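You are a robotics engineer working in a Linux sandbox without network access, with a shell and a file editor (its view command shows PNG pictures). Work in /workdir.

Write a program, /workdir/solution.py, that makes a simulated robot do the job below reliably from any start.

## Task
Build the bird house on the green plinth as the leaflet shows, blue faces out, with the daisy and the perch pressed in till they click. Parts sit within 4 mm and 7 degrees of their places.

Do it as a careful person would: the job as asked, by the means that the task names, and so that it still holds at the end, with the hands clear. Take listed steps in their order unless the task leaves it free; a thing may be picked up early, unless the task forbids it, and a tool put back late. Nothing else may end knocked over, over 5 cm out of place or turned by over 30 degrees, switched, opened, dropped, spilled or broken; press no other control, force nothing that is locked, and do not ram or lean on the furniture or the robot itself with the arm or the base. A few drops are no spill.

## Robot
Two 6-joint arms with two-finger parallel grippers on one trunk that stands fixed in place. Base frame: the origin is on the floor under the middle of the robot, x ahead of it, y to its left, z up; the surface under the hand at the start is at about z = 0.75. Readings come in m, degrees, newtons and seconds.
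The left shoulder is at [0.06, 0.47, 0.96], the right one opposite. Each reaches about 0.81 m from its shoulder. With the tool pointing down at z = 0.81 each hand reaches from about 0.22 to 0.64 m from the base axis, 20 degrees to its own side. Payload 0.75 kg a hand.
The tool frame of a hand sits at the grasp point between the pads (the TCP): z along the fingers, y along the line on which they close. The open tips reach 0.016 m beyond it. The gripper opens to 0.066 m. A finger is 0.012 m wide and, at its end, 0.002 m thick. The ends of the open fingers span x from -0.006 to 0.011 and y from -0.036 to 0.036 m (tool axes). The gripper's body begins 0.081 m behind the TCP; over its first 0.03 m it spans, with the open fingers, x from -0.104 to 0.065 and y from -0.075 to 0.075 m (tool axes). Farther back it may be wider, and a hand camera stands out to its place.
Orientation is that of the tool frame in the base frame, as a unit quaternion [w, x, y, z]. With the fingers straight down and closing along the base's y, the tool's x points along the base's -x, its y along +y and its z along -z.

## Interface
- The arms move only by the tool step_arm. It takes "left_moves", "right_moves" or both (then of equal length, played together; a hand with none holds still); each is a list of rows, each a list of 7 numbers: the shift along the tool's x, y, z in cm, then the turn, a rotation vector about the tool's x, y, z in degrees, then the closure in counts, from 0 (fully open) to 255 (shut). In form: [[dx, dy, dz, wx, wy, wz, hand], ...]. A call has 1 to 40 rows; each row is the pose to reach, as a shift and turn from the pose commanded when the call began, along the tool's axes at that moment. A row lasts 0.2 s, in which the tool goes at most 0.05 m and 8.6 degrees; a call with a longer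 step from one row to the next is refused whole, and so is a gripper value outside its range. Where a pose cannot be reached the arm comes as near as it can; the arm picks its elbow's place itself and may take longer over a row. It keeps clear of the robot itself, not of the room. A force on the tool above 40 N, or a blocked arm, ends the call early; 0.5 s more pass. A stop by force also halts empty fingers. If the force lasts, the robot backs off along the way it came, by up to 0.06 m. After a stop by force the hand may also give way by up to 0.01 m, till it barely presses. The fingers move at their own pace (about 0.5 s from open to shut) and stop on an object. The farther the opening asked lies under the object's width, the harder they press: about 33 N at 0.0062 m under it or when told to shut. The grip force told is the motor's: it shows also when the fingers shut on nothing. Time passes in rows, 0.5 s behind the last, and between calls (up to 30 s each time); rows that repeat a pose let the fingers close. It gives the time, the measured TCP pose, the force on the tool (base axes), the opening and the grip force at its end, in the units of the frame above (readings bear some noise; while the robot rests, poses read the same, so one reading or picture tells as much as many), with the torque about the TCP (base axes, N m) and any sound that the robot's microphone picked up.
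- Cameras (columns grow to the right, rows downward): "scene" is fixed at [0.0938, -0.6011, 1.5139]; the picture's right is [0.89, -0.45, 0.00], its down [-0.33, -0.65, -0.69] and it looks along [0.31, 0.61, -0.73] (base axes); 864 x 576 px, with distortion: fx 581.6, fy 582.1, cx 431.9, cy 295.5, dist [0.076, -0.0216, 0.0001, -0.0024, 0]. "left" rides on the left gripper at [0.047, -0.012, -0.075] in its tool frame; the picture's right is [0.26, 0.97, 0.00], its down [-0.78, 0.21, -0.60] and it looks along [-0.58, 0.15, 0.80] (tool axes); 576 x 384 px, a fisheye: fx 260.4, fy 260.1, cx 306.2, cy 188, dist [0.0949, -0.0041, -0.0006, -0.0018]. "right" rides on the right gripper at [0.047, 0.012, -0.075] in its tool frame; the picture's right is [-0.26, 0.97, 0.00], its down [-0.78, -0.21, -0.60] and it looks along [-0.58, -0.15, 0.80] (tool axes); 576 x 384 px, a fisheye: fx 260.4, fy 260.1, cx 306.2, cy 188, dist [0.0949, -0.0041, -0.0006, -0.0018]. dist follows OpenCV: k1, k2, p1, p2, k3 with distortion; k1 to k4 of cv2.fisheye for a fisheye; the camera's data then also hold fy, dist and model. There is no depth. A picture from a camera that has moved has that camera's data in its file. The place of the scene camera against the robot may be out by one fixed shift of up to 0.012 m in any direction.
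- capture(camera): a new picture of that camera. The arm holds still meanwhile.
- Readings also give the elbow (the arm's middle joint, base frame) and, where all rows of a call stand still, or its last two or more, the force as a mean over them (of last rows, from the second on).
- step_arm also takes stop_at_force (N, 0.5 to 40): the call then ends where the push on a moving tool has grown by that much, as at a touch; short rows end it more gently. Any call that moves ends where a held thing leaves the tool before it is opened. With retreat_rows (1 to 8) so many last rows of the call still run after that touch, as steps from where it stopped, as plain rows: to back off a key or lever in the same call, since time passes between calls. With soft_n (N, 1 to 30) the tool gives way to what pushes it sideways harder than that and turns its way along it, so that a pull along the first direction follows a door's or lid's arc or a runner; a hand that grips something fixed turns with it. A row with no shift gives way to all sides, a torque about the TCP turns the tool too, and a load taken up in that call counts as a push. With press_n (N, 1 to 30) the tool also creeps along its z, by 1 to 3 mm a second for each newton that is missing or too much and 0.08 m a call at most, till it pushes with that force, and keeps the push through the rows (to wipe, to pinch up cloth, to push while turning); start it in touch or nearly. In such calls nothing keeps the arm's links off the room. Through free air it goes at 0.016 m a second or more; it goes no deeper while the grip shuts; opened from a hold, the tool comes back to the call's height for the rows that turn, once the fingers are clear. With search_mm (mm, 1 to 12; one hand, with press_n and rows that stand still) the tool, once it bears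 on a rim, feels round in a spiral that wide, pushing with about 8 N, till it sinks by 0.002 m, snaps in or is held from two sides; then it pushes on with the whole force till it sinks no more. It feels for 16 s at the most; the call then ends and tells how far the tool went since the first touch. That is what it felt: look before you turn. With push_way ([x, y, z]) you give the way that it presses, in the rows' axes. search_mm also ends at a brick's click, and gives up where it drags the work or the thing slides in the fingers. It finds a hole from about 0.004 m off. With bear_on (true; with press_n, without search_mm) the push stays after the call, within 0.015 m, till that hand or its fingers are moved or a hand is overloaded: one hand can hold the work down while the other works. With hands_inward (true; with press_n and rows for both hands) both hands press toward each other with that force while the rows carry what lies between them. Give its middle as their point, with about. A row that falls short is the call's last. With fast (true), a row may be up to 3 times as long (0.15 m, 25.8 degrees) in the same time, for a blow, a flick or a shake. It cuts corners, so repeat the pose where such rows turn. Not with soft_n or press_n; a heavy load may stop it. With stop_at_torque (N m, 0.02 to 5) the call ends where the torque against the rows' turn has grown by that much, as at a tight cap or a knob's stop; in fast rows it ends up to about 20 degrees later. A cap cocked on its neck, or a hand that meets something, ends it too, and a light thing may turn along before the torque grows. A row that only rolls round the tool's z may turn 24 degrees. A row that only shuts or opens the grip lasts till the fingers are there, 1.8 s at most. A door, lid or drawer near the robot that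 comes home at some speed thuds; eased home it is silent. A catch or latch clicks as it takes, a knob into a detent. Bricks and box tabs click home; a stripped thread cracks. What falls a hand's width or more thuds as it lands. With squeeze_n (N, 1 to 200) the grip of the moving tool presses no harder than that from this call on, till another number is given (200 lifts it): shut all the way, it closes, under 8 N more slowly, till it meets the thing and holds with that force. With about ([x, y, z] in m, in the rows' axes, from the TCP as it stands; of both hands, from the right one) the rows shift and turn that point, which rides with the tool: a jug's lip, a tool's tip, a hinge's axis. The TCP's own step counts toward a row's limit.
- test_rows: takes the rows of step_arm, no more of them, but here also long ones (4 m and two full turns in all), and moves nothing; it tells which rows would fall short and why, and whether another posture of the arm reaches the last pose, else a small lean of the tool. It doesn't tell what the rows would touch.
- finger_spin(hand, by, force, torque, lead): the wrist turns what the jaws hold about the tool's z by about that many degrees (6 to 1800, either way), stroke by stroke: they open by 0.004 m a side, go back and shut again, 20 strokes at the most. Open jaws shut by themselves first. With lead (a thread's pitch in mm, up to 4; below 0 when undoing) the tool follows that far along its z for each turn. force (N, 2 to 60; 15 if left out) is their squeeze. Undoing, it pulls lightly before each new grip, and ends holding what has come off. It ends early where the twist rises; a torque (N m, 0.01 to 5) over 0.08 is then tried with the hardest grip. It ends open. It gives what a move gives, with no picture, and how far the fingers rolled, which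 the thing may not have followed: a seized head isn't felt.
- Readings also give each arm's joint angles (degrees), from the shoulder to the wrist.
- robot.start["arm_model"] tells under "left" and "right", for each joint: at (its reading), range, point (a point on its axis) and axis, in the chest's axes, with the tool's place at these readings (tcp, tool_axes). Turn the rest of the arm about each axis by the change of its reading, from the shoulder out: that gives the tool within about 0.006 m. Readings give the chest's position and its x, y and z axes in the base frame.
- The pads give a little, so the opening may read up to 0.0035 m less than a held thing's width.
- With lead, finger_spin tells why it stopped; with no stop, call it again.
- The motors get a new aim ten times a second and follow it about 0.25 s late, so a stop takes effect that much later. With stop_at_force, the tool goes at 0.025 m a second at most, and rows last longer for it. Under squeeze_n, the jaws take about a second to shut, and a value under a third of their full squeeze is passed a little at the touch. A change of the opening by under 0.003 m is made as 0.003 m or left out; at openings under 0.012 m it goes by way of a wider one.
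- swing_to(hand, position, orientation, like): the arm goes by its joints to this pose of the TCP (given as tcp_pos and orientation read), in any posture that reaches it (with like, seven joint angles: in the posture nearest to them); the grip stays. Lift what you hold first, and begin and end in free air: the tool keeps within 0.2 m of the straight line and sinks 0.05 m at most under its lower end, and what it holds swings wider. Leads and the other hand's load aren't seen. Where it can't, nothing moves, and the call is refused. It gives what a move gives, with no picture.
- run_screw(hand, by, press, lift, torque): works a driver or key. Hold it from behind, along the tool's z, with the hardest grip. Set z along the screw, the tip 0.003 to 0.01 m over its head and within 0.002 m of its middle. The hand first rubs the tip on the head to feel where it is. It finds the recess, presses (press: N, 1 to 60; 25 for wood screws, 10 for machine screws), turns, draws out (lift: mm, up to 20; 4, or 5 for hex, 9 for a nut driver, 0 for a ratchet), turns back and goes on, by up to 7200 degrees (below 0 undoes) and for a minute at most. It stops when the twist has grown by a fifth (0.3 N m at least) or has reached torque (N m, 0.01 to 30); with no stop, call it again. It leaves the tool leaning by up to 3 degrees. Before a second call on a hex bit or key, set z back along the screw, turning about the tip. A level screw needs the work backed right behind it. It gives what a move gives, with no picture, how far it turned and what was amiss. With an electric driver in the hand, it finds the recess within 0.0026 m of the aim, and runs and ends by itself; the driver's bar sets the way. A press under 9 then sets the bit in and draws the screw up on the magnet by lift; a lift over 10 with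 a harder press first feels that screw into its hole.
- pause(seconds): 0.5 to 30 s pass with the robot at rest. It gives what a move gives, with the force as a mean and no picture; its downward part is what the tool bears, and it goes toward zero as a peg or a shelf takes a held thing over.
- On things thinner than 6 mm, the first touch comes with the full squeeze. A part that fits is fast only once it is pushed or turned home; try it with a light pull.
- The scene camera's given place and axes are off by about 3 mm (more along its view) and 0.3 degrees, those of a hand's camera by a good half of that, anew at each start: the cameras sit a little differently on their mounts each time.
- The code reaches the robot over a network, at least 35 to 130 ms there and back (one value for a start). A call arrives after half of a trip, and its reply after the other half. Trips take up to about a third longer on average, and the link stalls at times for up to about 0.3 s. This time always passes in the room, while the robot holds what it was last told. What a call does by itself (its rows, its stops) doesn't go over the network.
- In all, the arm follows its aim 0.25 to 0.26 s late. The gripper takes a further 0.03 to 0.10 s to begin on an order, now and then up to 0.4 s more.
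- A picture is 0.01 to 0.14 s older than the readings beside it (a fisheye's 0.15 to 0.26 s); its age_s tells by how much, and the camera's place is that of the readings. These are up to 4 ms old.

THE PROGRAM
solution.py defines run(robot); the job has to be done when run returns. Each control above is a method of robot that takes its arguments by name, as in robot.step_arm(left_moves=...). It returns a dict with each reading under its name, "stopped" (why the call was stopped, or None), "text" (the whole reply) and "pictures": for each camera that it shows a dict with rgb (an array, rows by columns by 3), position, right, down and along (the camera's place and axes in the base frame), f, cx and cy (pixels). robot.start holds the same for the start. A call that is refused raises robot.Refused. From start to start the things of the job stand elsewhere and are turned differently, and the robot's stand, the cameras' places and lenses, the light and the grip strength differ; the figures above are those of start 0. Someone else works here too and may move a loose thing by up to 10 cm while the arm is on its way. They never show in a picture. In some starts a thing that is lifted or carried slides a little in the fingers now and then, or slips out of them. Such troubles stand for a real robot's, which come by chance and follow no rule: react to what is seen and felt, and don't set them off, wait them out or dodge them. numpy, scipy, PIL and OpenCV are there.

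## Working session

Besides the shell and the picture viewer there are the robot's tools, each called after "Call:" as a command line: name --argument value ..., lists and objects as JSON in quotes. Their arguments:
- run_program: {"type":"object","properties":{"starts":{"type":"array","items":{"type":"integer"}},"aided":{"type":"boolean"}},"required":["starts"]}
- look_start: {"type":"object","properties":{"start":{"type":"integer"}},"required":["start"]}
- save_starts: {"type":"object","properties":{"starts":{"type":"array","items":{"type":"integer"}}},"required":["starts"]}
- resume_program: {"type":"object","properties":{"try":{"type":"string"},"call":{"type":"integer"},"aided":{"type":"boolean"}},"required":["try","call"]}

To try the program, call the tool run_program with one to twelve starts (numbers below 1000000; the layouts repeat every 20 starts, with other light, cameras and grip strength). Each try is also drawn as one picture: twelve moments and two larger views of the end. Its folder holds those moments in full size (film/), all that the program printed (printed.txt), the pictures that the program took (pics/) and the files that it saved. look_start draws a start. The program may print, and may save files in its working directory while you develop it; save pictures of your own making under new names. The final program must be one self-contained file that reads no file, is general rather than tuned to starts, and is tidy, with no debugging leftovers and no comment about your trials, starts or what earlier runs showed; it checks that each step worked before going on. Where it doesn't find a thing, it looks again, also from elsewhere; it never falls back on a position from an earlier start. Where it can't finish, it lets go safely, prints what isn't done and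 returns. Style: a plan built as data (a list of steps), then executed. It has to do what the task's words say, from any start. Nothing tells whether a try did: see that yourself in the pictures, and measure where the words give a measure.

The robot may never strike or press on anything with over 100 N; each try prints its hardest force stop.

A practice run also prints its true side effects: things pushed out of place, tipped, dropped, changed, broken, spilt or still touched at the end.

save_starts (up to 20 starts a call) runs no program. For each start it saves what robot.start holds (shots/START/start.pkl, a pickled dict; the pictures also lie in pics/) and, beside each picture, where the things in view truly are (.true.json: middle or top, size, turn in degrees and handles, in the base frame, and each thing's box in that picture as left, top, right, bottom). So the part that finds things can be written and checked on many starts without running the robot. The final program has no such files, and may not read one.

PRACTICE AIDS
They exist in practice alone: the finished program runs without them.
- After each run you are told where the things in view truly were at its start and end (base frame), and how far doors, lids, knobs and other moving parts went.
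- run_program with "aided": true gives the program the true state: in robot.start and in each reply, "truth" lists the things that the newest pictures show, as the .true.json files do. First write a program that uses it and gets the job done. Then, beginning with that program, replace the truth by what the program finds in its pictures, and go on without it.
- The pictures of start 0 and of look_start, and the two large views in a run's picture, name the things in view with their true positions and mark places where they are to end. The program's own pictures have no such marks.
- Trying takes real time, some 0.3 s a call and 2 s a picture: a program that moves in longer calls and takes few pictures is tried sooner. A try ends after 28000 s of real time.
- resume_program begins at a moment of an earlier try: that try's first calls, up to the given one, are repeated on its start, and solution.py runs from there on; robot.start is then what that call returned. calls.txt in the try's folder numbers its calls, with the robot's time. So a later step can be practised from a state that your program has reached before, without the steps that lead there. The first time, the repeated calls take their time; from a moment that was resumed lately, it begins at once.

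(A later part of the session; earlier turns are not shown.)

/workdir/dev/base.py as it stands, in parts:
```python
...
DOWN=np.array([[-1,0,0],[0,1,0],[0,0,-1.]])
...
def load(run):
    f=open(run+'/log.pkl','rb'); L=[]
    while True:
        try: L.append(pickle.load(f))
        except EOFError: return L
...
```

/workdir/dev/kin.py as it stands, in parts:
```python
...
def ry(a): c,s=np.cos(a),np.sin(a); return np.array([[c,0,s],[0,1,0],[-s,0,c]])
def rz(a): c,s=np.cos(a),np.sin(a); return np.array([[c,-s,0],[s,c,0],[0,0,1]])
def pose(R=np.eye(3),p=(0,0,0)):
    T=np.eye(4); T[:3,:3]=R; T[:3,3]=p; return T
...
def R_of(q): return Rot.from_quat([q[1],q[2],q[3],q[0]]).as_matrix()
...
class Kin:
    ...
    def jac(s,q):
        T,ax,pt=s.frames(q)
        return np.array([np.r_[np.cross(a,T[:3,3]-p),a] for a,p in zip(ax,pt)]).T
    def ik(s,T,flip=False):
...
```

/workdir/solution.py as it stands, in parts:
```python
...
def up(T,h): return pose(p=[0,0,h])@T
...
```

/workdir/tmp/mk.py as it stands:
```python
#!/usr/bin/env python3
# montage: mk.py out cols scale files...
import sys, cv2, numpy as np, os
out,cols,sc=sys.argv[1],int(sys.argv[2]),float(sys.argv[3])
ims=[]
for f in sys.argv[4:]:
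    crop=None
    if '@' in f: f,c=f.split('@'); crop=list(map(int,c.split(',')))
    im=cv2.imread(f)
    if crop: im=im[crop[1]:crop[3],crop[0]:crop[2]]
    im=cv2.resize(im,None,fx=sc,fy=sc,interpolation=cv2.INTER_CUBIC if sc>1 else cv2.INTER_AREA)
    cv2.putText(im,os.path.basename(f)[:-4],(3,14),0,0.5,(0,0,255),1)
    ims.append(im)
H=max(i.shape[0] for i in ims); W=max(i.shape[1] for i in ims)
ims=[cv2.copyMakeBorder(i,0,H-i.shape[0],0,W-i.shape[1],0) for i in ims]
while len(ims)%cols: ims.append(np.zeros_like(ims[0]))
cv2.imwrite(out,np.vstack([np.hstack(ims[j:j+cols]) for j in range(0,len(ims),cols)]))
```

Call:
run_program --starts '[0]' --aided true

```text
start 0: the program ran to its end; ended at 148 s after 86 calls; force stops 2, the hardest at 44 N; side effects: none; picture: runs/009_start0/film.png
truly, at the start (base frame, m): bird house plinth middle [0.429, 0.044, 0.763], turned -77.0 degrees; grooved post middle [0.388, 0.292, 0.82], turned -84.0 degrees; grooved post middle [0.467, 0.3, 0.82], turned 6.0 degrees; grooved post middle [0.394, 0.227, 0.82], turned -84.0 degrees; grooved post middle [0.474, 0.236, 0.82], turned -174.0 degrees; side wall middle [0.343, 0.408, 0.81], turned -84.0 degrees; side wall middle [0.391, 0.413, 0.81], turned -84.0 degrees; drilled gable middle [0.442, 0.418, 0.841], turned -84.0 degrees; plain gable middle [0.487, 0.423, 0.841], turned -84.0 degrees; picket fence middle [0.438, -0.333, 0.792], turned -90.0 degrees; picket fence middle [0.491, -0.333, 0.792], turned -90.0 degrees; pitched roof middle [0.452, -0.173, 0.809], turned -90.0 degrees; daisy ring middle [0.364, -0.285, 0.767], turned -90.0 degrees; perch peg middle [0.351, -0.373, 0.767], turned 79.0 degrees; parts board middle [0.432, -0.233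, 0.761], turned -90.0 degrees; leaflet middle [0.65, -0.19, 0.883], turned -90.0 degrees
truly, at the end (base frame, m): bird house plinth middle [0.357, 0.038, 0.763], turned -19.0 degrees; grooved post middle [0.388, 0.292, 0.82], turned -84.0 degrees; grooved post middle [0.467, 0.3, 0.82], turned 6.0 degrees; grooved post middle [0.394, 0.227, 0.82], turned -84.0 degrees; grooved post middle [0.474, 0.236, 0.82], turned -174.0 degrees; side wall middle [0.343, 0.408, 0.81], turned -84.0 degrees; side wall middle [0.391, 0.413, 0.81], turned -84.0 degrees; drilled gable middle [0.442, 0.418, 0.841], turned -84.0 degrees; plain gable middle [0.487, 0.423, 0.841], turned -84.0 degrees; picket fence middle [0.439, -0.337, 0.792], turned -90.0 degrees; picket fence middle [0.492, -0.337, 0.792], turned -90.0 degrees; pitched roof middle [0.453, -0.177, 0.809], turned -90.0 degrees; daisy ring middle [0.366, -0.289, 0.767], turned -90.0 degrees; perch peg middle [0.352, -0.377, 0.767], turned 79.0 degrees; parts board middle [0.433, -0.237, 0.761], turned -90.0 degrees; gel swatch tile middle [0.39, -0.45, 0.751], turned -90.0 degrees
width 0.0659 0.0
0 0 260 [ 0.1  1.7 -7.7 -1.2  1.   0.3]
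0 0 230 [ -0.1  -0.3 -12.5  -2.    0.8   0.6]
width 0.0 22.6
0 255 260 [-0.7  1.  -8.6 -1.2  0.9  0.3]
width 0.0659 0.0
90 0 260 [ 0.8 -1.1  5.7 -0.3 -0.   0.3]
90 0 230 [-2.  -2.  -4.7 -1.2  0.5  0.2]
width 0.0 23.3
90 255 260 [ 0.3  2.4  1.9 -0.3  0.1  0.3]
width 0.0659 0.0
180 0 260 [ 0.7  0.   4.5 -0.5 -0.   0.2]
180 0 230 [-1.1 -3.2 -4.  -1.   0.7  0.4]
width 0.0 23.1
180 255 260 [ 0.1  0.7  3.  -0.5  0.1  0.6]
width 0.0657 0.1
-60 0 260 [ 0.8 -0.8  5.9 -0.2  0.2  0.3]
-60 0 230 [-0.9 -1.7 -2.  -1.   0.2  0.2]
width 0.0 24.1
-60 255 260 [-1.4  0.8  1.1 -0.5  0.3  0.7]
width 0.0 24.3
(0, 0, -5) None [280.8 135.9 768.7] [-4.4  6.9  2.7  0.9  0.5 -0.4] [-3.18, 4.63, 2.07] [0.13, 0.14, 0.0]
(0, 0, -10) None [281.2 135.6 767.5] [-4.   6.6  6.5  0.9  0.5 -0.4] [-7.19, 11.98, 16.36] [-0.05, -0.03, 0.01]
(0, 0, -15) None [281.3 135.6 767.4] [-3.9  6.6 11.4  0.9  0.5 -0.4] [-9.53, 15.22, 27.39] [0.15, 0.07, 0.02]
(0, 0, -20) stopped in row 3 (left hand): the force on the tool passed its limit at 44 N (the readings are from after the stop); the commanded pose is now the measured one [281.4 135.1 767.5] [-3.8  6.1 16.5  0.9  0.3 -0.5] [-9.89, 17.12, 33.95] [-0.09, -0.12, -0.01]
(0, 0, -5) None [293.   29.9 774.3] [-4.8  7.1 15.7  1.   0.5 -0.3] [-2.51, 4.17, 3.25] [-0.04, 0.03, -0.1]
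(0, 0, -10) None [294.   29.6 772.8] [-3.8  6.8 19.2  0.8  0.2 -0. ] [-4.01, 7.36, 8.37] [0.26, -0.06, 0.01]
(0, 0, -15) None [295.2  29.1 772.7] [-2.6  6.3 24.1  0.2  0.3  0. ] [-6.71, 14.06, 17.99] [0.33, 0.03, -0.02]
(0, 0, -20) None [296.4  28.  772.6] [-1.4  5.2 29.  -0.3  0.   0.2] [-8.78, 19.11, 25.03] [0.39, 0.09, -0.02]
(0, 0, -25) stopped in row 3 (left hand): the force on the tool passed its limit at 40 N (the readings are from after the stop); the commanded pose is now the measured one [297.   27.2 772.9] [-0.8  4.4 34.3 -0.8  0.1  0.1] [-12.38, 24.64, 32.16] [-0.05, 0.05, 0.01]
width 0.0334 33.1
None [ 7.4  9.2 32.5 -0.4 -0.1 -1.3] [5.44, -1.23, 1.31] [-0.26, -0.19, -0.29] 0.0334
None [ 4.  10.  32.  -0.3 -0.2 -0.1] [2.54, -0.26, 1.46] [0.07, 0.24, -0.1] 0.0334
None [-3.5  8.1 33.1 -0.3 -0.  -0.6] [-4.08, 6.6, -1.65] [-0.2, 0.04, -0.07] 0.0334
None [-1.5 10.  34.1 -0.2  0.1 -1.4] [-2.97, 6.0, -1.06] [0.16, 0.11, -0.27] 0.0334
width 0.0445 0.1
```

```bash
cd /workdir; python - <<'E'
import sys; sys.path.insert(0,'dev')
from base import *
k=Kin('left')
for qc,q,F,M in pickle.load(open('runs/009_start0/stiff.pkl','rb')):
    print(((qc-q)/D).round(2),(k.jac(q).T@np.r_[F,M]).round(2))
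L=load('runs/008_start0')
T=pose(rz(-45*D)@ry(-30*D)@DOWN,[0.42,0.1,0.98]); q0=k.ik(T)
for n,kw,r in L[2:18]:
    q=k.ik(pose(R_of(r['left_orientation']),r['left_tcp_pos'])); print(((q0-q)/D).round(2),(k.jac(q).T@np.r_[r.get('left_mean force',r['left_ft_force']),r['left_ft_torque']]).round(2))
E
python tmp/mk.py tmp/a.jpg 3 1.0 $(ls runs/009_start0/pics/*right.png | tail -n 12)
```

```text
[-0.01  0.94 -1.17  0.16 -0.8   0.2 ] [0.04 0.43 2.13 0.01 1.32 0.01]
[ 0.02  1.4  -1.04  0.2  -1.39  0.18] [-0.26 -3.93  2.59 -0.11  2.85  0.01]
[ 0.03  2.08 -1.03  0.24 -2.07  0.13] [-0.2  -7.36  2.32 -0.07  3.95  0.03]
[-0.09  2.8  -1.05  0.54 -2.64 -0.12] [-0.47 -9.98  1.45 -0.2   4.04 -0.01]
[ 0.09  3.55 -1.94  5.52  0.95 -5.67] [ 0.23 -0.71  1.03 -0.26  0.34 -0.05]
[ 0.05  4.09 -2.21  4.84  1.23 -5.19] [ 0.03 -2.4   1.2  -0.3   0.4  -0.04]
[ 0.3   4.65 -2.38  4.96  0.8  -5.4 ] [-0.33 -5.73  1.47 -0.35  1.09  0.  ]
[ 0.32  5.26 -2.6   4.3   0.76 -4.91] [-0.62 -8.16  1.7  -0.38  1.56  0.04]
[ 0.46  5.92 -2.75  4.86  0.5  -5.49] [ -0.37 -10.86   1.97  -0.39   2.58   0.04]
[-0.39 -1.03  0.41  0.37 -1.36 -0.74] [-0.42  0.08 -2.26 -0.08 -1.38  0.03]
[-0.37 -0.98  0.38  0.31 -1.36 -0.54] [-0.16  0.26 -1.98  0.01 -1.3   0.06]
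[-0.37 -0.95  0.35  0.31 -1.37 -0.54] [-0.02  0.31 -1.9   0.08 -1.29  0.07]
[-0.36 -0.9   0.32  0.3  -1.38 -0.53] [-0.05  0.32 -1.68  0.02 -1.15  0.04]
[-0.4  -0.7   0.09  0.39 -1.25 -0.62] [-0.04  0.42 -1.23  0.01 -0.87  0.04]
[-0.4  -0.57  0.02  0.45 -1.22 -0.65] [-0.01  0.42 -0.92  0.05 -0.7   0.03]
[-0.38 -0.38  0.05  0.5  -1.34 -0.65] [-0.01  0.37 -0.51 -0.   -0.44  0.01]
[-0.41 -0.19  0.02  0.53 -1.21 -0.76] [ 0.02  0.22 -0.22 -0.   -0.2  -0.  ]
[-0.16  0.5  -0.29  0.19 -1.23  0.31] [-0.07  0.68  2.73 -0.06  1.46 -0.05]
[-0.17  0.45 -0.23  0.23 -1.23  0.16] [-0.16  0.71  2.42 -0.05  1.28 -0.01]
[-0.19  0.41 -0.13  0.24 -1.29  0.14] [ 0.01  0.45  2.08 -0.05  1.12 -0.05]
[-0.11  0.39 -0.05  0.01 -1.32  0.46] [ 0.01  0.41  1.85 -0.02  1.01 -0.03]
[-0.16  0.38 -0.02  0.14 -1.23  0.22] [-0.05  0.21  1.37 -0.02  0.76 -0.01]
[-0.19  0.28  0.19  0.16 -1.33  0.19] [ 0.06 -0.01  0.85 -0.03  0.51 -0.05]
[-0.18  0.14  0.35  0.05 -1.47  0.36] [ 0.01 -0.08  0.41 -0.    0.28 -0.01]
[-0.25  0.05  0.37  0.22 -1.53  0.09] [-0.01 -0.02  0.16  0.01  0.11  0.  ]
```

View /workdir/tmp/a.jpg

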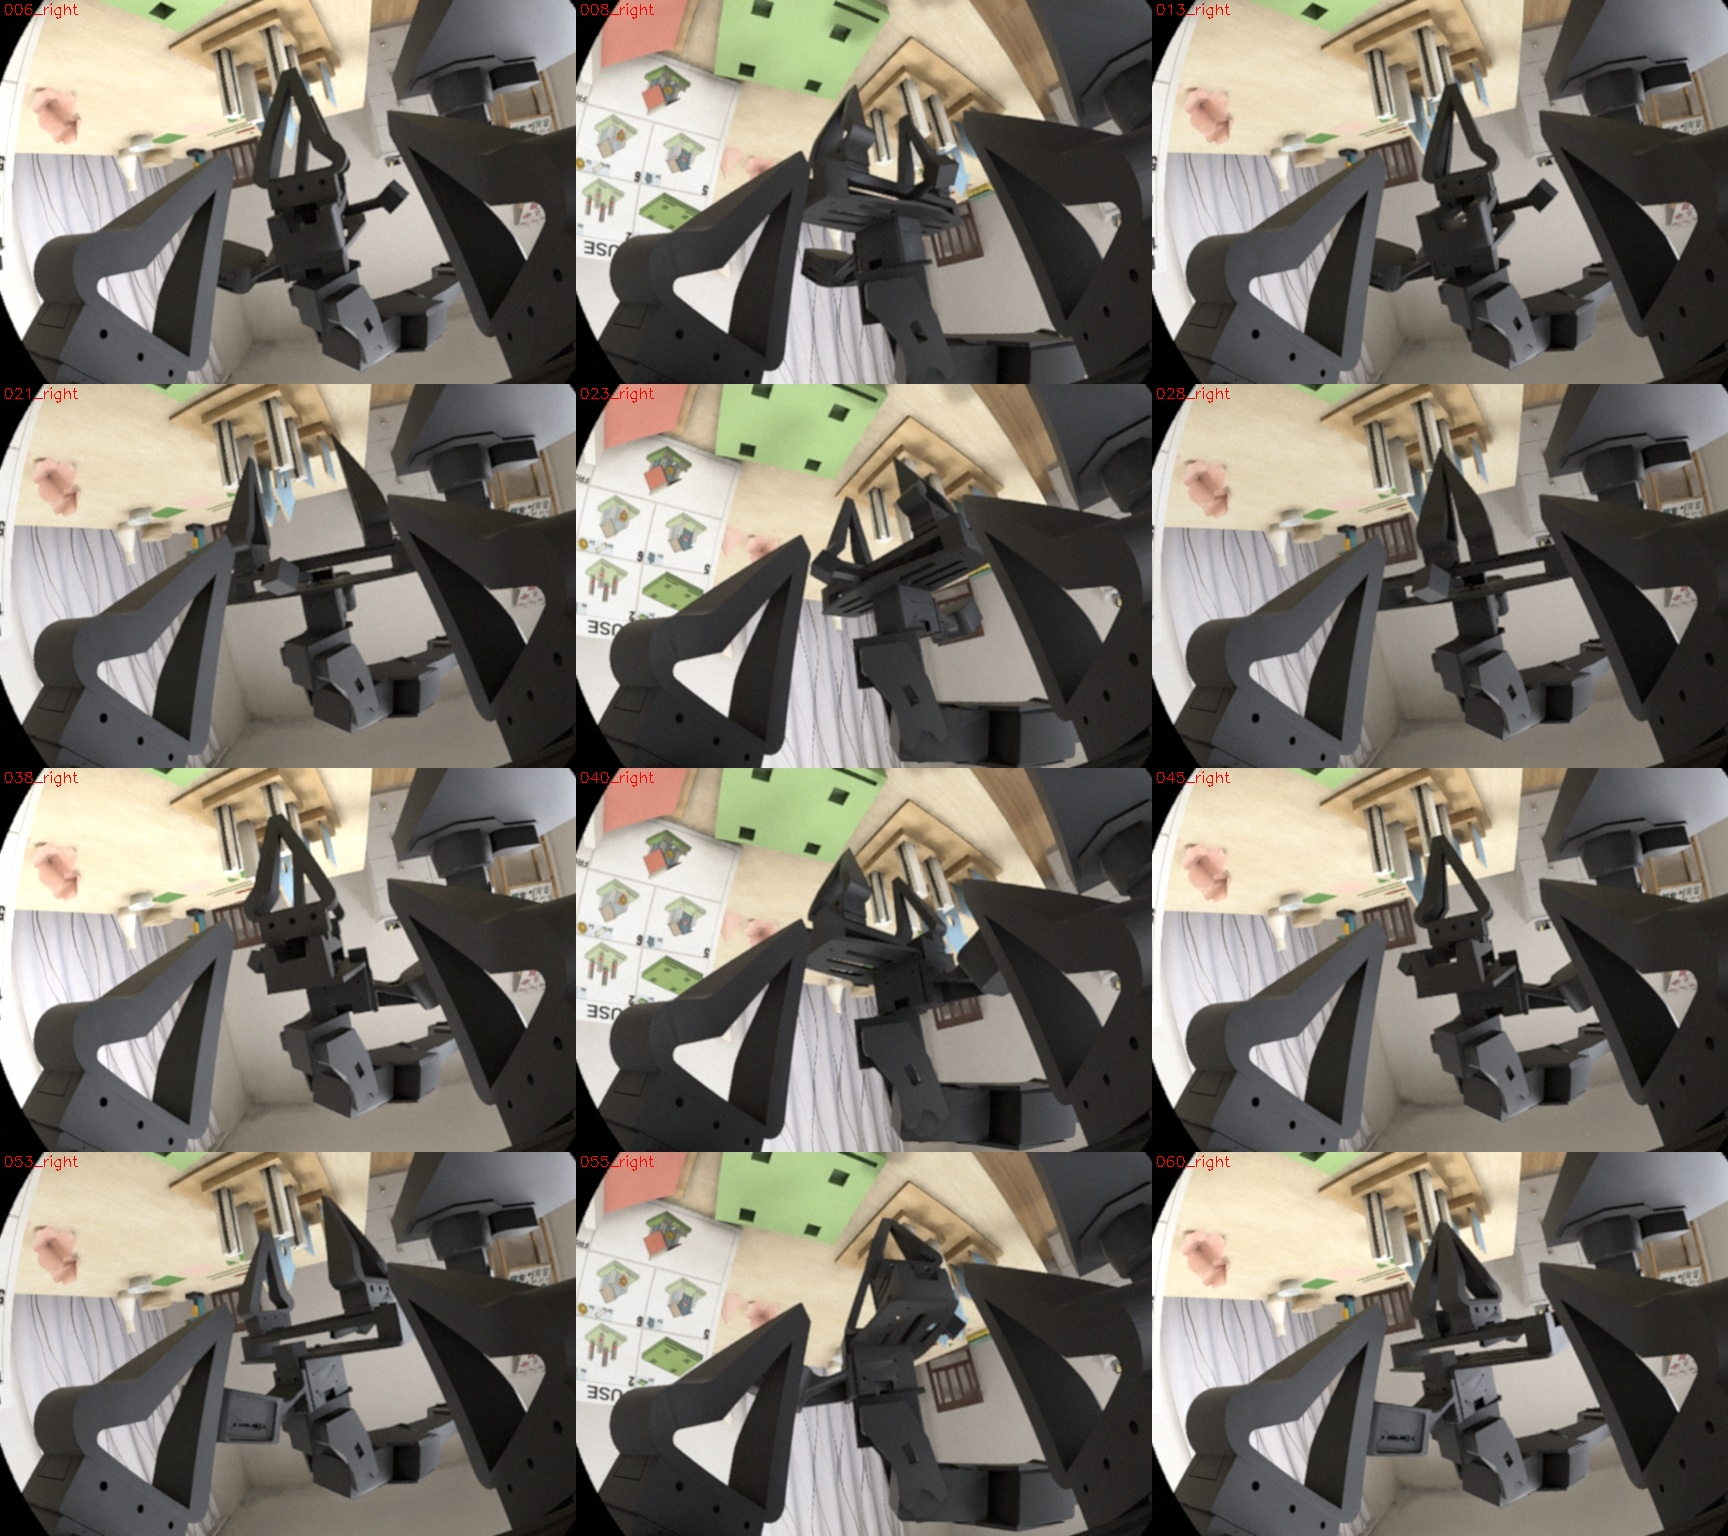

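```bash
cd /workdir
cat > build.py <<'E'
#!/usr/bin/env python3
# build.py            -> dev/core.py only
# build.py final      -> solution.py = core
# build.py dev NAME   -> solution.py = stub that runs dev/NAME.py
import sys, glob
text = "\n\n".join(open(f).read().strip("\n") + "\n" for f in sorted(glob.glob("/workdir/src/*.py")))
open("/workdir/dev/core.py", "w").write(text)
if sys.argv[1:] == ["final"]:
    open("/workdir/solution.py", "w").write(text)
elif sys.argv[1:2] == ["dev"]:
    open("/workdir/solution.py", "w").write(f"import sys; sys.path.insert(0,'/workdir/dev')\nfrom {sys.argv[2]} import run\n")
print(text.count("\n"), "lines")
E
chmod +x build.py
cat > src/00_head.py <<'E'
"""Builds the bird house on the green plinth.

Edge models of the parts are fitted to the hand cameras' pictures. One Kalman filter holds where
everything is, along with the arms' errors. Grasps, hand-overs and paths are planned against the
same models. The job itself is the list PLAN at the end of the file. Lengths are in metres, except
in the drawings of the parts, which are in millimetres.
"""
from dataclasses import dataclass
from itertools import product

import cv2
import numpy as np
from scipy.spatial import ConvexHull
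from scipy.spatial.transform import Rotation

DEG = np.pi / 180
MM = 1e-3
X, Y, Z = np.eye(3)
SAME = np.eye(4)
TABLE_HEIGHT = 0.75


class Trouble(Exception):
    """A step did not work out."""
E
cat > src/10_geometry.py <<'E'
# ---------------------------------------------------------------------------------------- geometry
# Poses are 4 x 4 matrices, twists are (shift, rotation vector). Both may come in stacks.

def pose(rotation=np.eye(3), place=(0, 0, 0)):
    rotation, place = np.asarray(rotation), np.asarray(place)
    out = np.zeros(np.broadcast_shapes(rotation.shape[:-2], place.shape[:-1]) + (4, 4))
    out[..., :3, :3], out[..., :3, 3], out[..., 3, 3] = rotation, place, 1
    return out


def shift(place):
    return pose(place=place)


def turn(axis, angle=1.0, about=None):
    vector = np.asarray(axis) * np.asarray(angle, float)[..., None]
    matrix = Rotation.from_rotvec(vector.reshape(-1, 3)).as_matrix()
    out = pose(matrix.reshape(vector.shape + (3,)))
    return out if about is None else shift(about) @ out @ shift(-np.asarray(about))


def inverse(T):
    back = np.swapaxes(T[..., :3, :3], -1, -2)
    return pose(back, -(back @ T[..., :3, 3:])[..., 0])


def carry(T, points):
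    return points @ np.swapaxes(T[..., :3, :3], -1, -2) + T[..., None, :3, 3]


def motion(twists):
    return shift(twists[..., :3]) @ turn(twists[..., 3:])


def twist(T):
    vector = Rotation.from_matrix(T[..., :3, :3].reshape(-1, 3, 3)).as_rotvec()
    return np.concatenate([T[..., :3, 3], vector.reshape(T.shape[:-2] + (3,))], -1)


def adjoint(T):
    R = T[:3, :3]
    return np.block([[R, np.cross(T[:3, 3], R.T).T], [np.zeros((3, 3)), R]])


def length(vectors):
    return np.linalg.norm(vectors, axis=-1)


def unit(vectors):
    return vectors / (length(vectors)[..., None] + 1e-12)


def apart(A, B, point=(0, 0, 0)):
    """How far a point of a body moves from pose A to pose B, and by what angle the body turns."""
    step = twist(shift(-np.asarray(point)) @ inverse(A) @ B @ shift(point))
    return length(step[..., :3]), length(step[..., 3:])


def between(A, B, steps):
    """The poses on the straight way from A to B, without A."""
    return A @ motion(np.linspace(0, 1, steps + 1)[1:, None] * twist(inverse(A) @ B))


def heading(T):
    return np.arctan2(T[1, 0], T[0, 0])


def wrapped(angle):
    return (angle + np.pi) % (2 * np.pi) - np.pi
E
cat > src/20_shapes.py <<'E'
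# ------------------------------------------------------------------------------------------ shapes

GREEN, BLUE, RED, YELLOW, WHITE, WOOD, BLACK = range(7)
SHARP, ROUNDED, STRIPE = range(3)
UPRIGHT = turn(X, 90 * DEG)


def rectangle(x, y, width, height):
    return np.array([[-1, -1], [1, -1], [1, 1], [-1, 1]]) * [width / 2, height / 2] + [x, y]


def arc(x, y, radius, degrees):
    angles = np.asarray(degrees) * DEG
    return np.c_[np.cos(angles), np.sin(angles)] * radius + [x, y]


def circle(x, y, radius, corners=20):
    return arc(x, y, radius, np.arange(corners) * 360 / corners)


def mirrored(half):
    """A whole outline from its right half, which is given from the bottom up."""
    return np.array(half + [(-x, y) for x, y in half[::-1] if x], float)


def level(outline, z):
    return np.c_[outline, np.full(len(outline), float(z))]


class Shape:
    """A rigid thing: edges and coloured spots to see it by, convex solids to keep clear of."""

    def __init__(self, spacing=8):
        self.spacing = spacing
        self.edges, self.spots, self.solids, self.skin = [], [], [], []

    def edge(self, frame, a, b, normal_1, normal_2, kind=SHARP):
        R = frame[:3, :3]
        self.edges.append((*carry(frame, np.array([a, b])), R @ normal_1, R @ normal_2, kind))

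    def spot(self, frame, points, normal, colour):
        self.spots += [(p, frame[:3, :3] @ normal, colour) for p in carry(frame, points)]

    def solid(self, corners):
        hull = ConvexHull(corners)
        self.solids.append(np.unique(hull.equations.round(5), axis=0) * [1, 1, 1, MM])
        for face in hull.points[hull.simplices]:
            n = int(length(face - np.roll(face, 1, 0)).max() / self.spacing * 2) + 1
            self.skin += [np.array([i, j, n - i - j]) @ face / n
                          for i in range(n + 1) for j in range(n + 1 - i)]
        self.skin = list(hull.points[hull.vertices]) + self.skin
        return self

    def block(self, outline, z0, z1, frame=SAME):
        return self.solid(carry(frame, np.r_[level(outline, z0), level(outline, z1)]))

    def prism(self, outline, z0, z1, colour, frame=SAME, top=None, pieces=None, sockets=(),
              holes=(), stripes=(), kind=SHARP):
        """An outline drawn out from z0 to z1. Pieces are convex outlines that fill it."""
        outline = np.array(outline, float)
        sides = np.roll(outline, -1, 0) - outline
        normals = unit(level(sides[:, ::-1] * [1, -1], 0))
        for i, (a, side) in enumerate(zip(outline, sides)):
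            self.edge(frame, [*a, z1], [*(a + side), z1], Z, normals[i])
            self.edge(frame, [*a, z0], [*(a + side), z0], -Z, normals[i])
            if np.cross(normals[i - 1], normals[i])[2] > 0:
                self.edge(frame, [*a, z0], [*a, z1], normals[i - 1], normals[i], kind)
            for u, z in product(self.stations(0, length(side)), self.stations(z0, z1)):
                self.spot(frame, level([a + unit(side) * u], z), normals[i], colour)
        for z, normal, paint, cuts in ((z1, Z, colour if top is None else top, [*sockets, *holes]),
                                       (z0, -Z, colour, holes)):
            for cut in cuts:
                for a, b in zip(cut, np.roll(cut, -1, 0)):
                    self.edge(frame, [*a, z], [*b, z], normal, normal)
            grid = product(*(self.stations(*span) for span in zip(outline.min(0), outline.max(0))))
            inner = [p for p in grid if cv2.pointPolygonTest(np.float32(outline), p, True) > 1.5
                     and all(cv2.pointPolygonTest(np.float32(c), p, True) < -2 for c in cuts)]
            self.spot(frame, level(np.reshape(inner, (-1, 2)), z), normal, paint)
        for a, b in stripes:
            self.edge(frame, [*a, z1], [*b, z1], Z, Z, STRIPE)
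        for piece in [outline] if pieces is None else pieces:
            self.block(piece, z0, z1, frame)
        return self

    def lathe(self, profile, colour, corners=16):
        """A profile of (radius, height) pairs, from the bottom up, turned about z."""
        profile = np.array(profile, float)
        sides = np.diff(profile, axis=0)
        normals = unit(np.c_[sides[:, 1], 0 * sides[:, 1], -sides[:, 0]])
        points = np.insert(profile, 1, 0, axis=1)
        ahead, half = (turn(Z, k * np.pi / corners)[:3, :3] for k in (2, 1))
        for frame, k in product(turn(Z, np.arange(corners) * 2 * np.pi / corners), range(len(sides))):
            if sides[k, 1]:
                self.edge(frame, points[k], points[k + 1], half.T @ normals[k], half @ normals[k], ROUNDED)
                for u in self.stations(0, length(sides[k])):
                    self.spot(frame, points[k] + unit(points[[k + 1]] - points[k]) * u, normals[k], colour)
            if k and normals[k - 1] @ (points[k + 1] - points[k]) < 0:
                self.edge(frame, points[k], ahead @ points[k], half @ normals[k - 1], half @ normals[k], ROUNDED)
        return self

    def stations(self, start, end):
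        count = max(1, round((end - start) / self.spacing))
        return start + (np.arange(count) + 0.5) * (end - start) / count

    def done(self):
        """Turns the drawing into arrays in metres."""
        if self.edges:
            a, b, self.normal_1, self.normal_2, self.kind = map(np.array, zip(*self.edges))
            self.start, self.end = a * MM, b * MM
            spots, normals, colours = map(np.array, zip(*self.spots))
            bare = self.distance((spots + normals) * MM) > -0.5 * MM
            self.spots, self.spot_normals, self.colours = spots[bare] * MM, normals[bare], colours[bare]
        skin = np.array(self.skin)
        first = np.unique(np.round(skin / self.spacing), axis=0, return_index=True)[1]
        self.skin = skin[np.union1d(first, ConvexHull(skin).vertices)] * MM
        self.middle = (self.skin.min(0) + self.skin.max(0)) / 2
        self.radius = length(self.skin - self.middle).max()
        return self

    def distance(self, points):
        """No more than the distance of points from the shape; below zero inside it."""
        return np.min([(points @ s[:, :3].T + s[:, 3]).max(-1) for s in self.solids], axis=0)

    def depth(self, origin, rays, grown=0.0):
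        """At what multiple of each ray the shape is met first."""
        nearest = np.full(len(rays), np.inf)
        for planes in self.solids:
            height, slope = planes[:, :3] @ origin + planes[:, 3] - grown, rays @ planes[:, :3].T
            at = -height / np.where(slope == 0, 1e-12, slope)
            enter = np.where(slope < 0, at, 0).max(1)
            leave = np.where(slope < 0, np.inf, at).min(1)
            nearest = np.where(np.maximum(enter, 0) < leave, np.minimum(nearest, enter), nearest)
        return nearest


SOCKETS = [(-50, 65), (50, 65), (-50, -35), (50, -35)]
SLOTS = [(-56, -71), (56, -71)]
POST_RACK = [(40, -40), (40, 40), (105, -40), (105, 40)]
PANEL_RACK = [(-80, -72), (-80, -24), (-80, 24), (-80, 72)]
FENCE_RACK = [(100, 5.5), (100, 58.5)]


def draw_post():
    outline = [(-11, -11), (11, -11), (11, -3.6), (6, -3.6), (6, 3.6), (11, 3.6), (11, 11),
               (3.6, 11), (3.6, 6), (-3.6, 6), (-3.6, 11), (-11, 11)]
    pieces = [rectangle(-2.5, -2.5, 17, 17), rectangle(0, -7.3, 22, 7.4),
              rectangle(-7.3, 0, 7.4, 22), rectangle(7.3, 7.3, 7.4, 7.4)]
    return Shape().prism(outline, 0, 115, WHITE, pieces=pieces)


def draw_wall():
    outline = mirrored([(40, 0), (43, 3), (43, 92), (40, 95)])
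    stripes = [((x, 2), (x, 93)) for x in (-26, -8.7, 8.7, 26)]
    return Shape().prism(outline, -3, 3, WOOD, UPRIGHT, top=BLUE, stripes=stripes)


def draw_gable(holes, stripes):
    outline = mirrored([(43, 0), (43, 95), (61, 95), (0, 156)])
    pieces = [rectangle(0, 50, 86, 100), mirrored([(61, 95), (0, 156)])]
    return Shape().prism(outline, -3, 3, WOOD, UPRIGHT, top=BLUE, pieces=pieces, holes=holes,
                         stripes=[((x, 2), (x, 150 - abs(x))) for x in stripes])


def draw_fence():
    outline = mirrored([(30, 0), (30, 52), (24, 58), (18, 52), (18, 45), (14, 45), (14, 52),
                        (8, 58), (2, 52), (2, 45)])
    picket = mirrored([(6, 0), (6, 52), (0, 58)])
    pieces = [rectangle(0, 22.5, 60, 45)] + [picket + [x, 0] for x in (-24, -8, 8, 24)]
    return Shape(6).prism(outline, -3, 3, WHITE, UPRIGHT, pieces=pieces,
                          holes=[rectangle(x, 31.5, 4, 15) for x in (-16, 0, 16)])


def draw_daisy():
    petals = [(*centre, 8) for centre in circle(0, 0, 18.5, 8)]
    outline = np.concatenate([arc(*petal, 45 * i + np.linspace(-80, 80, 7)) for i, petal in enumerate(petals)])
    pieces = [circle(0, 0, 19, 8)] + [circle(*petal, 8) for petal in petals]
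    shape = Shape(5).prism(outline, 5, 17, YELLOW, pieces=pieces, holes=[circle(0, 0, 10.2)], kind=ROUNDED)
    return shape.prism(circle(0, 0, 13), 0, 5, YELLOW, holes=[circle(0, 0, 10.2)], kind=ROUNDED)


def draw_perch():
    profile = [(0, 0), (4, 0), (4, 6), (7.5, 6), (7.5, 9), (5.6, 9), (5.6, 35.3),
               *arc(0, 41, 8, [-25, 0, 25, 50, 72]), (0, 49)]
    shape = Shape(5).lathe(profile, WHITE)
    for radius, z0, z1 in ((4, 0, 6), (7.5, 6, 9), (5.6, 9, 36)):
        shape.block(circle(0, 0, radius, 8), z0, z1)
    return shape.solid(np.concatenate([level(circle(0, 0, r, 8), z) for r, z in profile[6:]]))


def draw_roof():
    slope = np.array([(74.5, 0.5), (78, 4), (0, 82), (0, 75)])
    shape = Shape(10).prism(mirrored([(0, 75), (74.5, 0.5), (78, 4), (0, 82)]), -74, 74, RED, UPRIGHT,
                            pieces=[slope, slope * [-1, 1]])
    return shape.prism(rectangle(0, 88, 14, 24), -76, 76, WHITE, UPRIGHT)


def draw_boards():
    left = Shape(20).prism(rectangle(0, 0, 300, 210), 0, 9, WOOD)
    left.prism(rectangle(-80, 0, 110, 176), 9, 31, WOOD).prism(rectangle(72.5, 0, 109, 124), 9, 27, WOOD)
    right = Shape(20).prism(rectangle(0, 0, 300, 210), 0, 9, WOOD).prism(rectangle(100, 31, 76, 86), 9, 23, WOOD)
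    right.prism(rectangle(120, -66, 28, 28), 9, 21, WOOD, sockets=[circle(120, -66, 4.6, 12)])
    return left, right


def draw_plinth():
    sockets = [rectangle(*at, 22.3, 22.3) for at in SOCKETS] + [rectangle(*at, 60.4, 6.4) for at in SLOTS]
    return Shape(14).prism(rectangle(0, 0, 190, 170), 0, 26, GREEN, sockets=sockets)


SHAPES = {name: shape.done() for name, shape in {
    "plinth": draw_plinth(),
    "post": draw_post(),
    "wall": draw_wall(),
    "plain gable": draw_gable([], (-26, -8.7, 8.7, 26)),
    "drilled gable": draw_gable([circle(0, 70, 13.7), circle(0, 25, 4.4, 12)], (-26, 26)),
    "fence": draw_fence(),
    "daisy": draw_daisy(),
    "perch": draw_perch(),
    "roof": draw_roof(),
    **dict(zip(("left board", "right board"), draw_boards())),
}.items()}
E
./build.py; cd dev; time python -c "
from core import *
for n,s in SHAPES.items(): print(n,len(s.start),len(s.spots),len(s.skin),len(s.solids),s.middle,s.radius)"
```

```text
318 lines
plinth 36 428 442 1 [0.    0.    0.013] 0.12813664581219536
post 32 238 136 4 [0.     0.     0.0575] 0.05956718895499435
wall 28 310 156 1 [0.00000000e+00 1.06251813e-17 4.75000000e-02] 0.062171134781343666
plain gable 23 445 219 2 [0.00000000e+00 1.75640752e-17 7.80000000e-02] 0.08911789943664516
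drilled gable 85 417 219 2 [0.00000000e+00 1.75640752e-17 7.80000000e-02] 0.08911789943664516
fence 78 189 233 5 [0.00000000e+00 6.50521303e-18 2.90000000e-02] 0.04183300132670378
daisy 292 220 318 10 [0.     0.     0.0085] 0.027829840100151493
perch 272 208 135 4 [0.     0.     0.0245] 0.02482438317461282
roof 29 766 818 3 [0.00000000e+00 2.08166817e-17 5.02500000e-02] 0.11704299423716055
left board 36 410 327 3 [0.     0.     0.0155] 0.18375323126410592
right board 48 370 229 3 [0.     0.     0.0115] 0.18345912351256888
real	0m1.191s
user	0m1.085s
sys	0m0.139s
```

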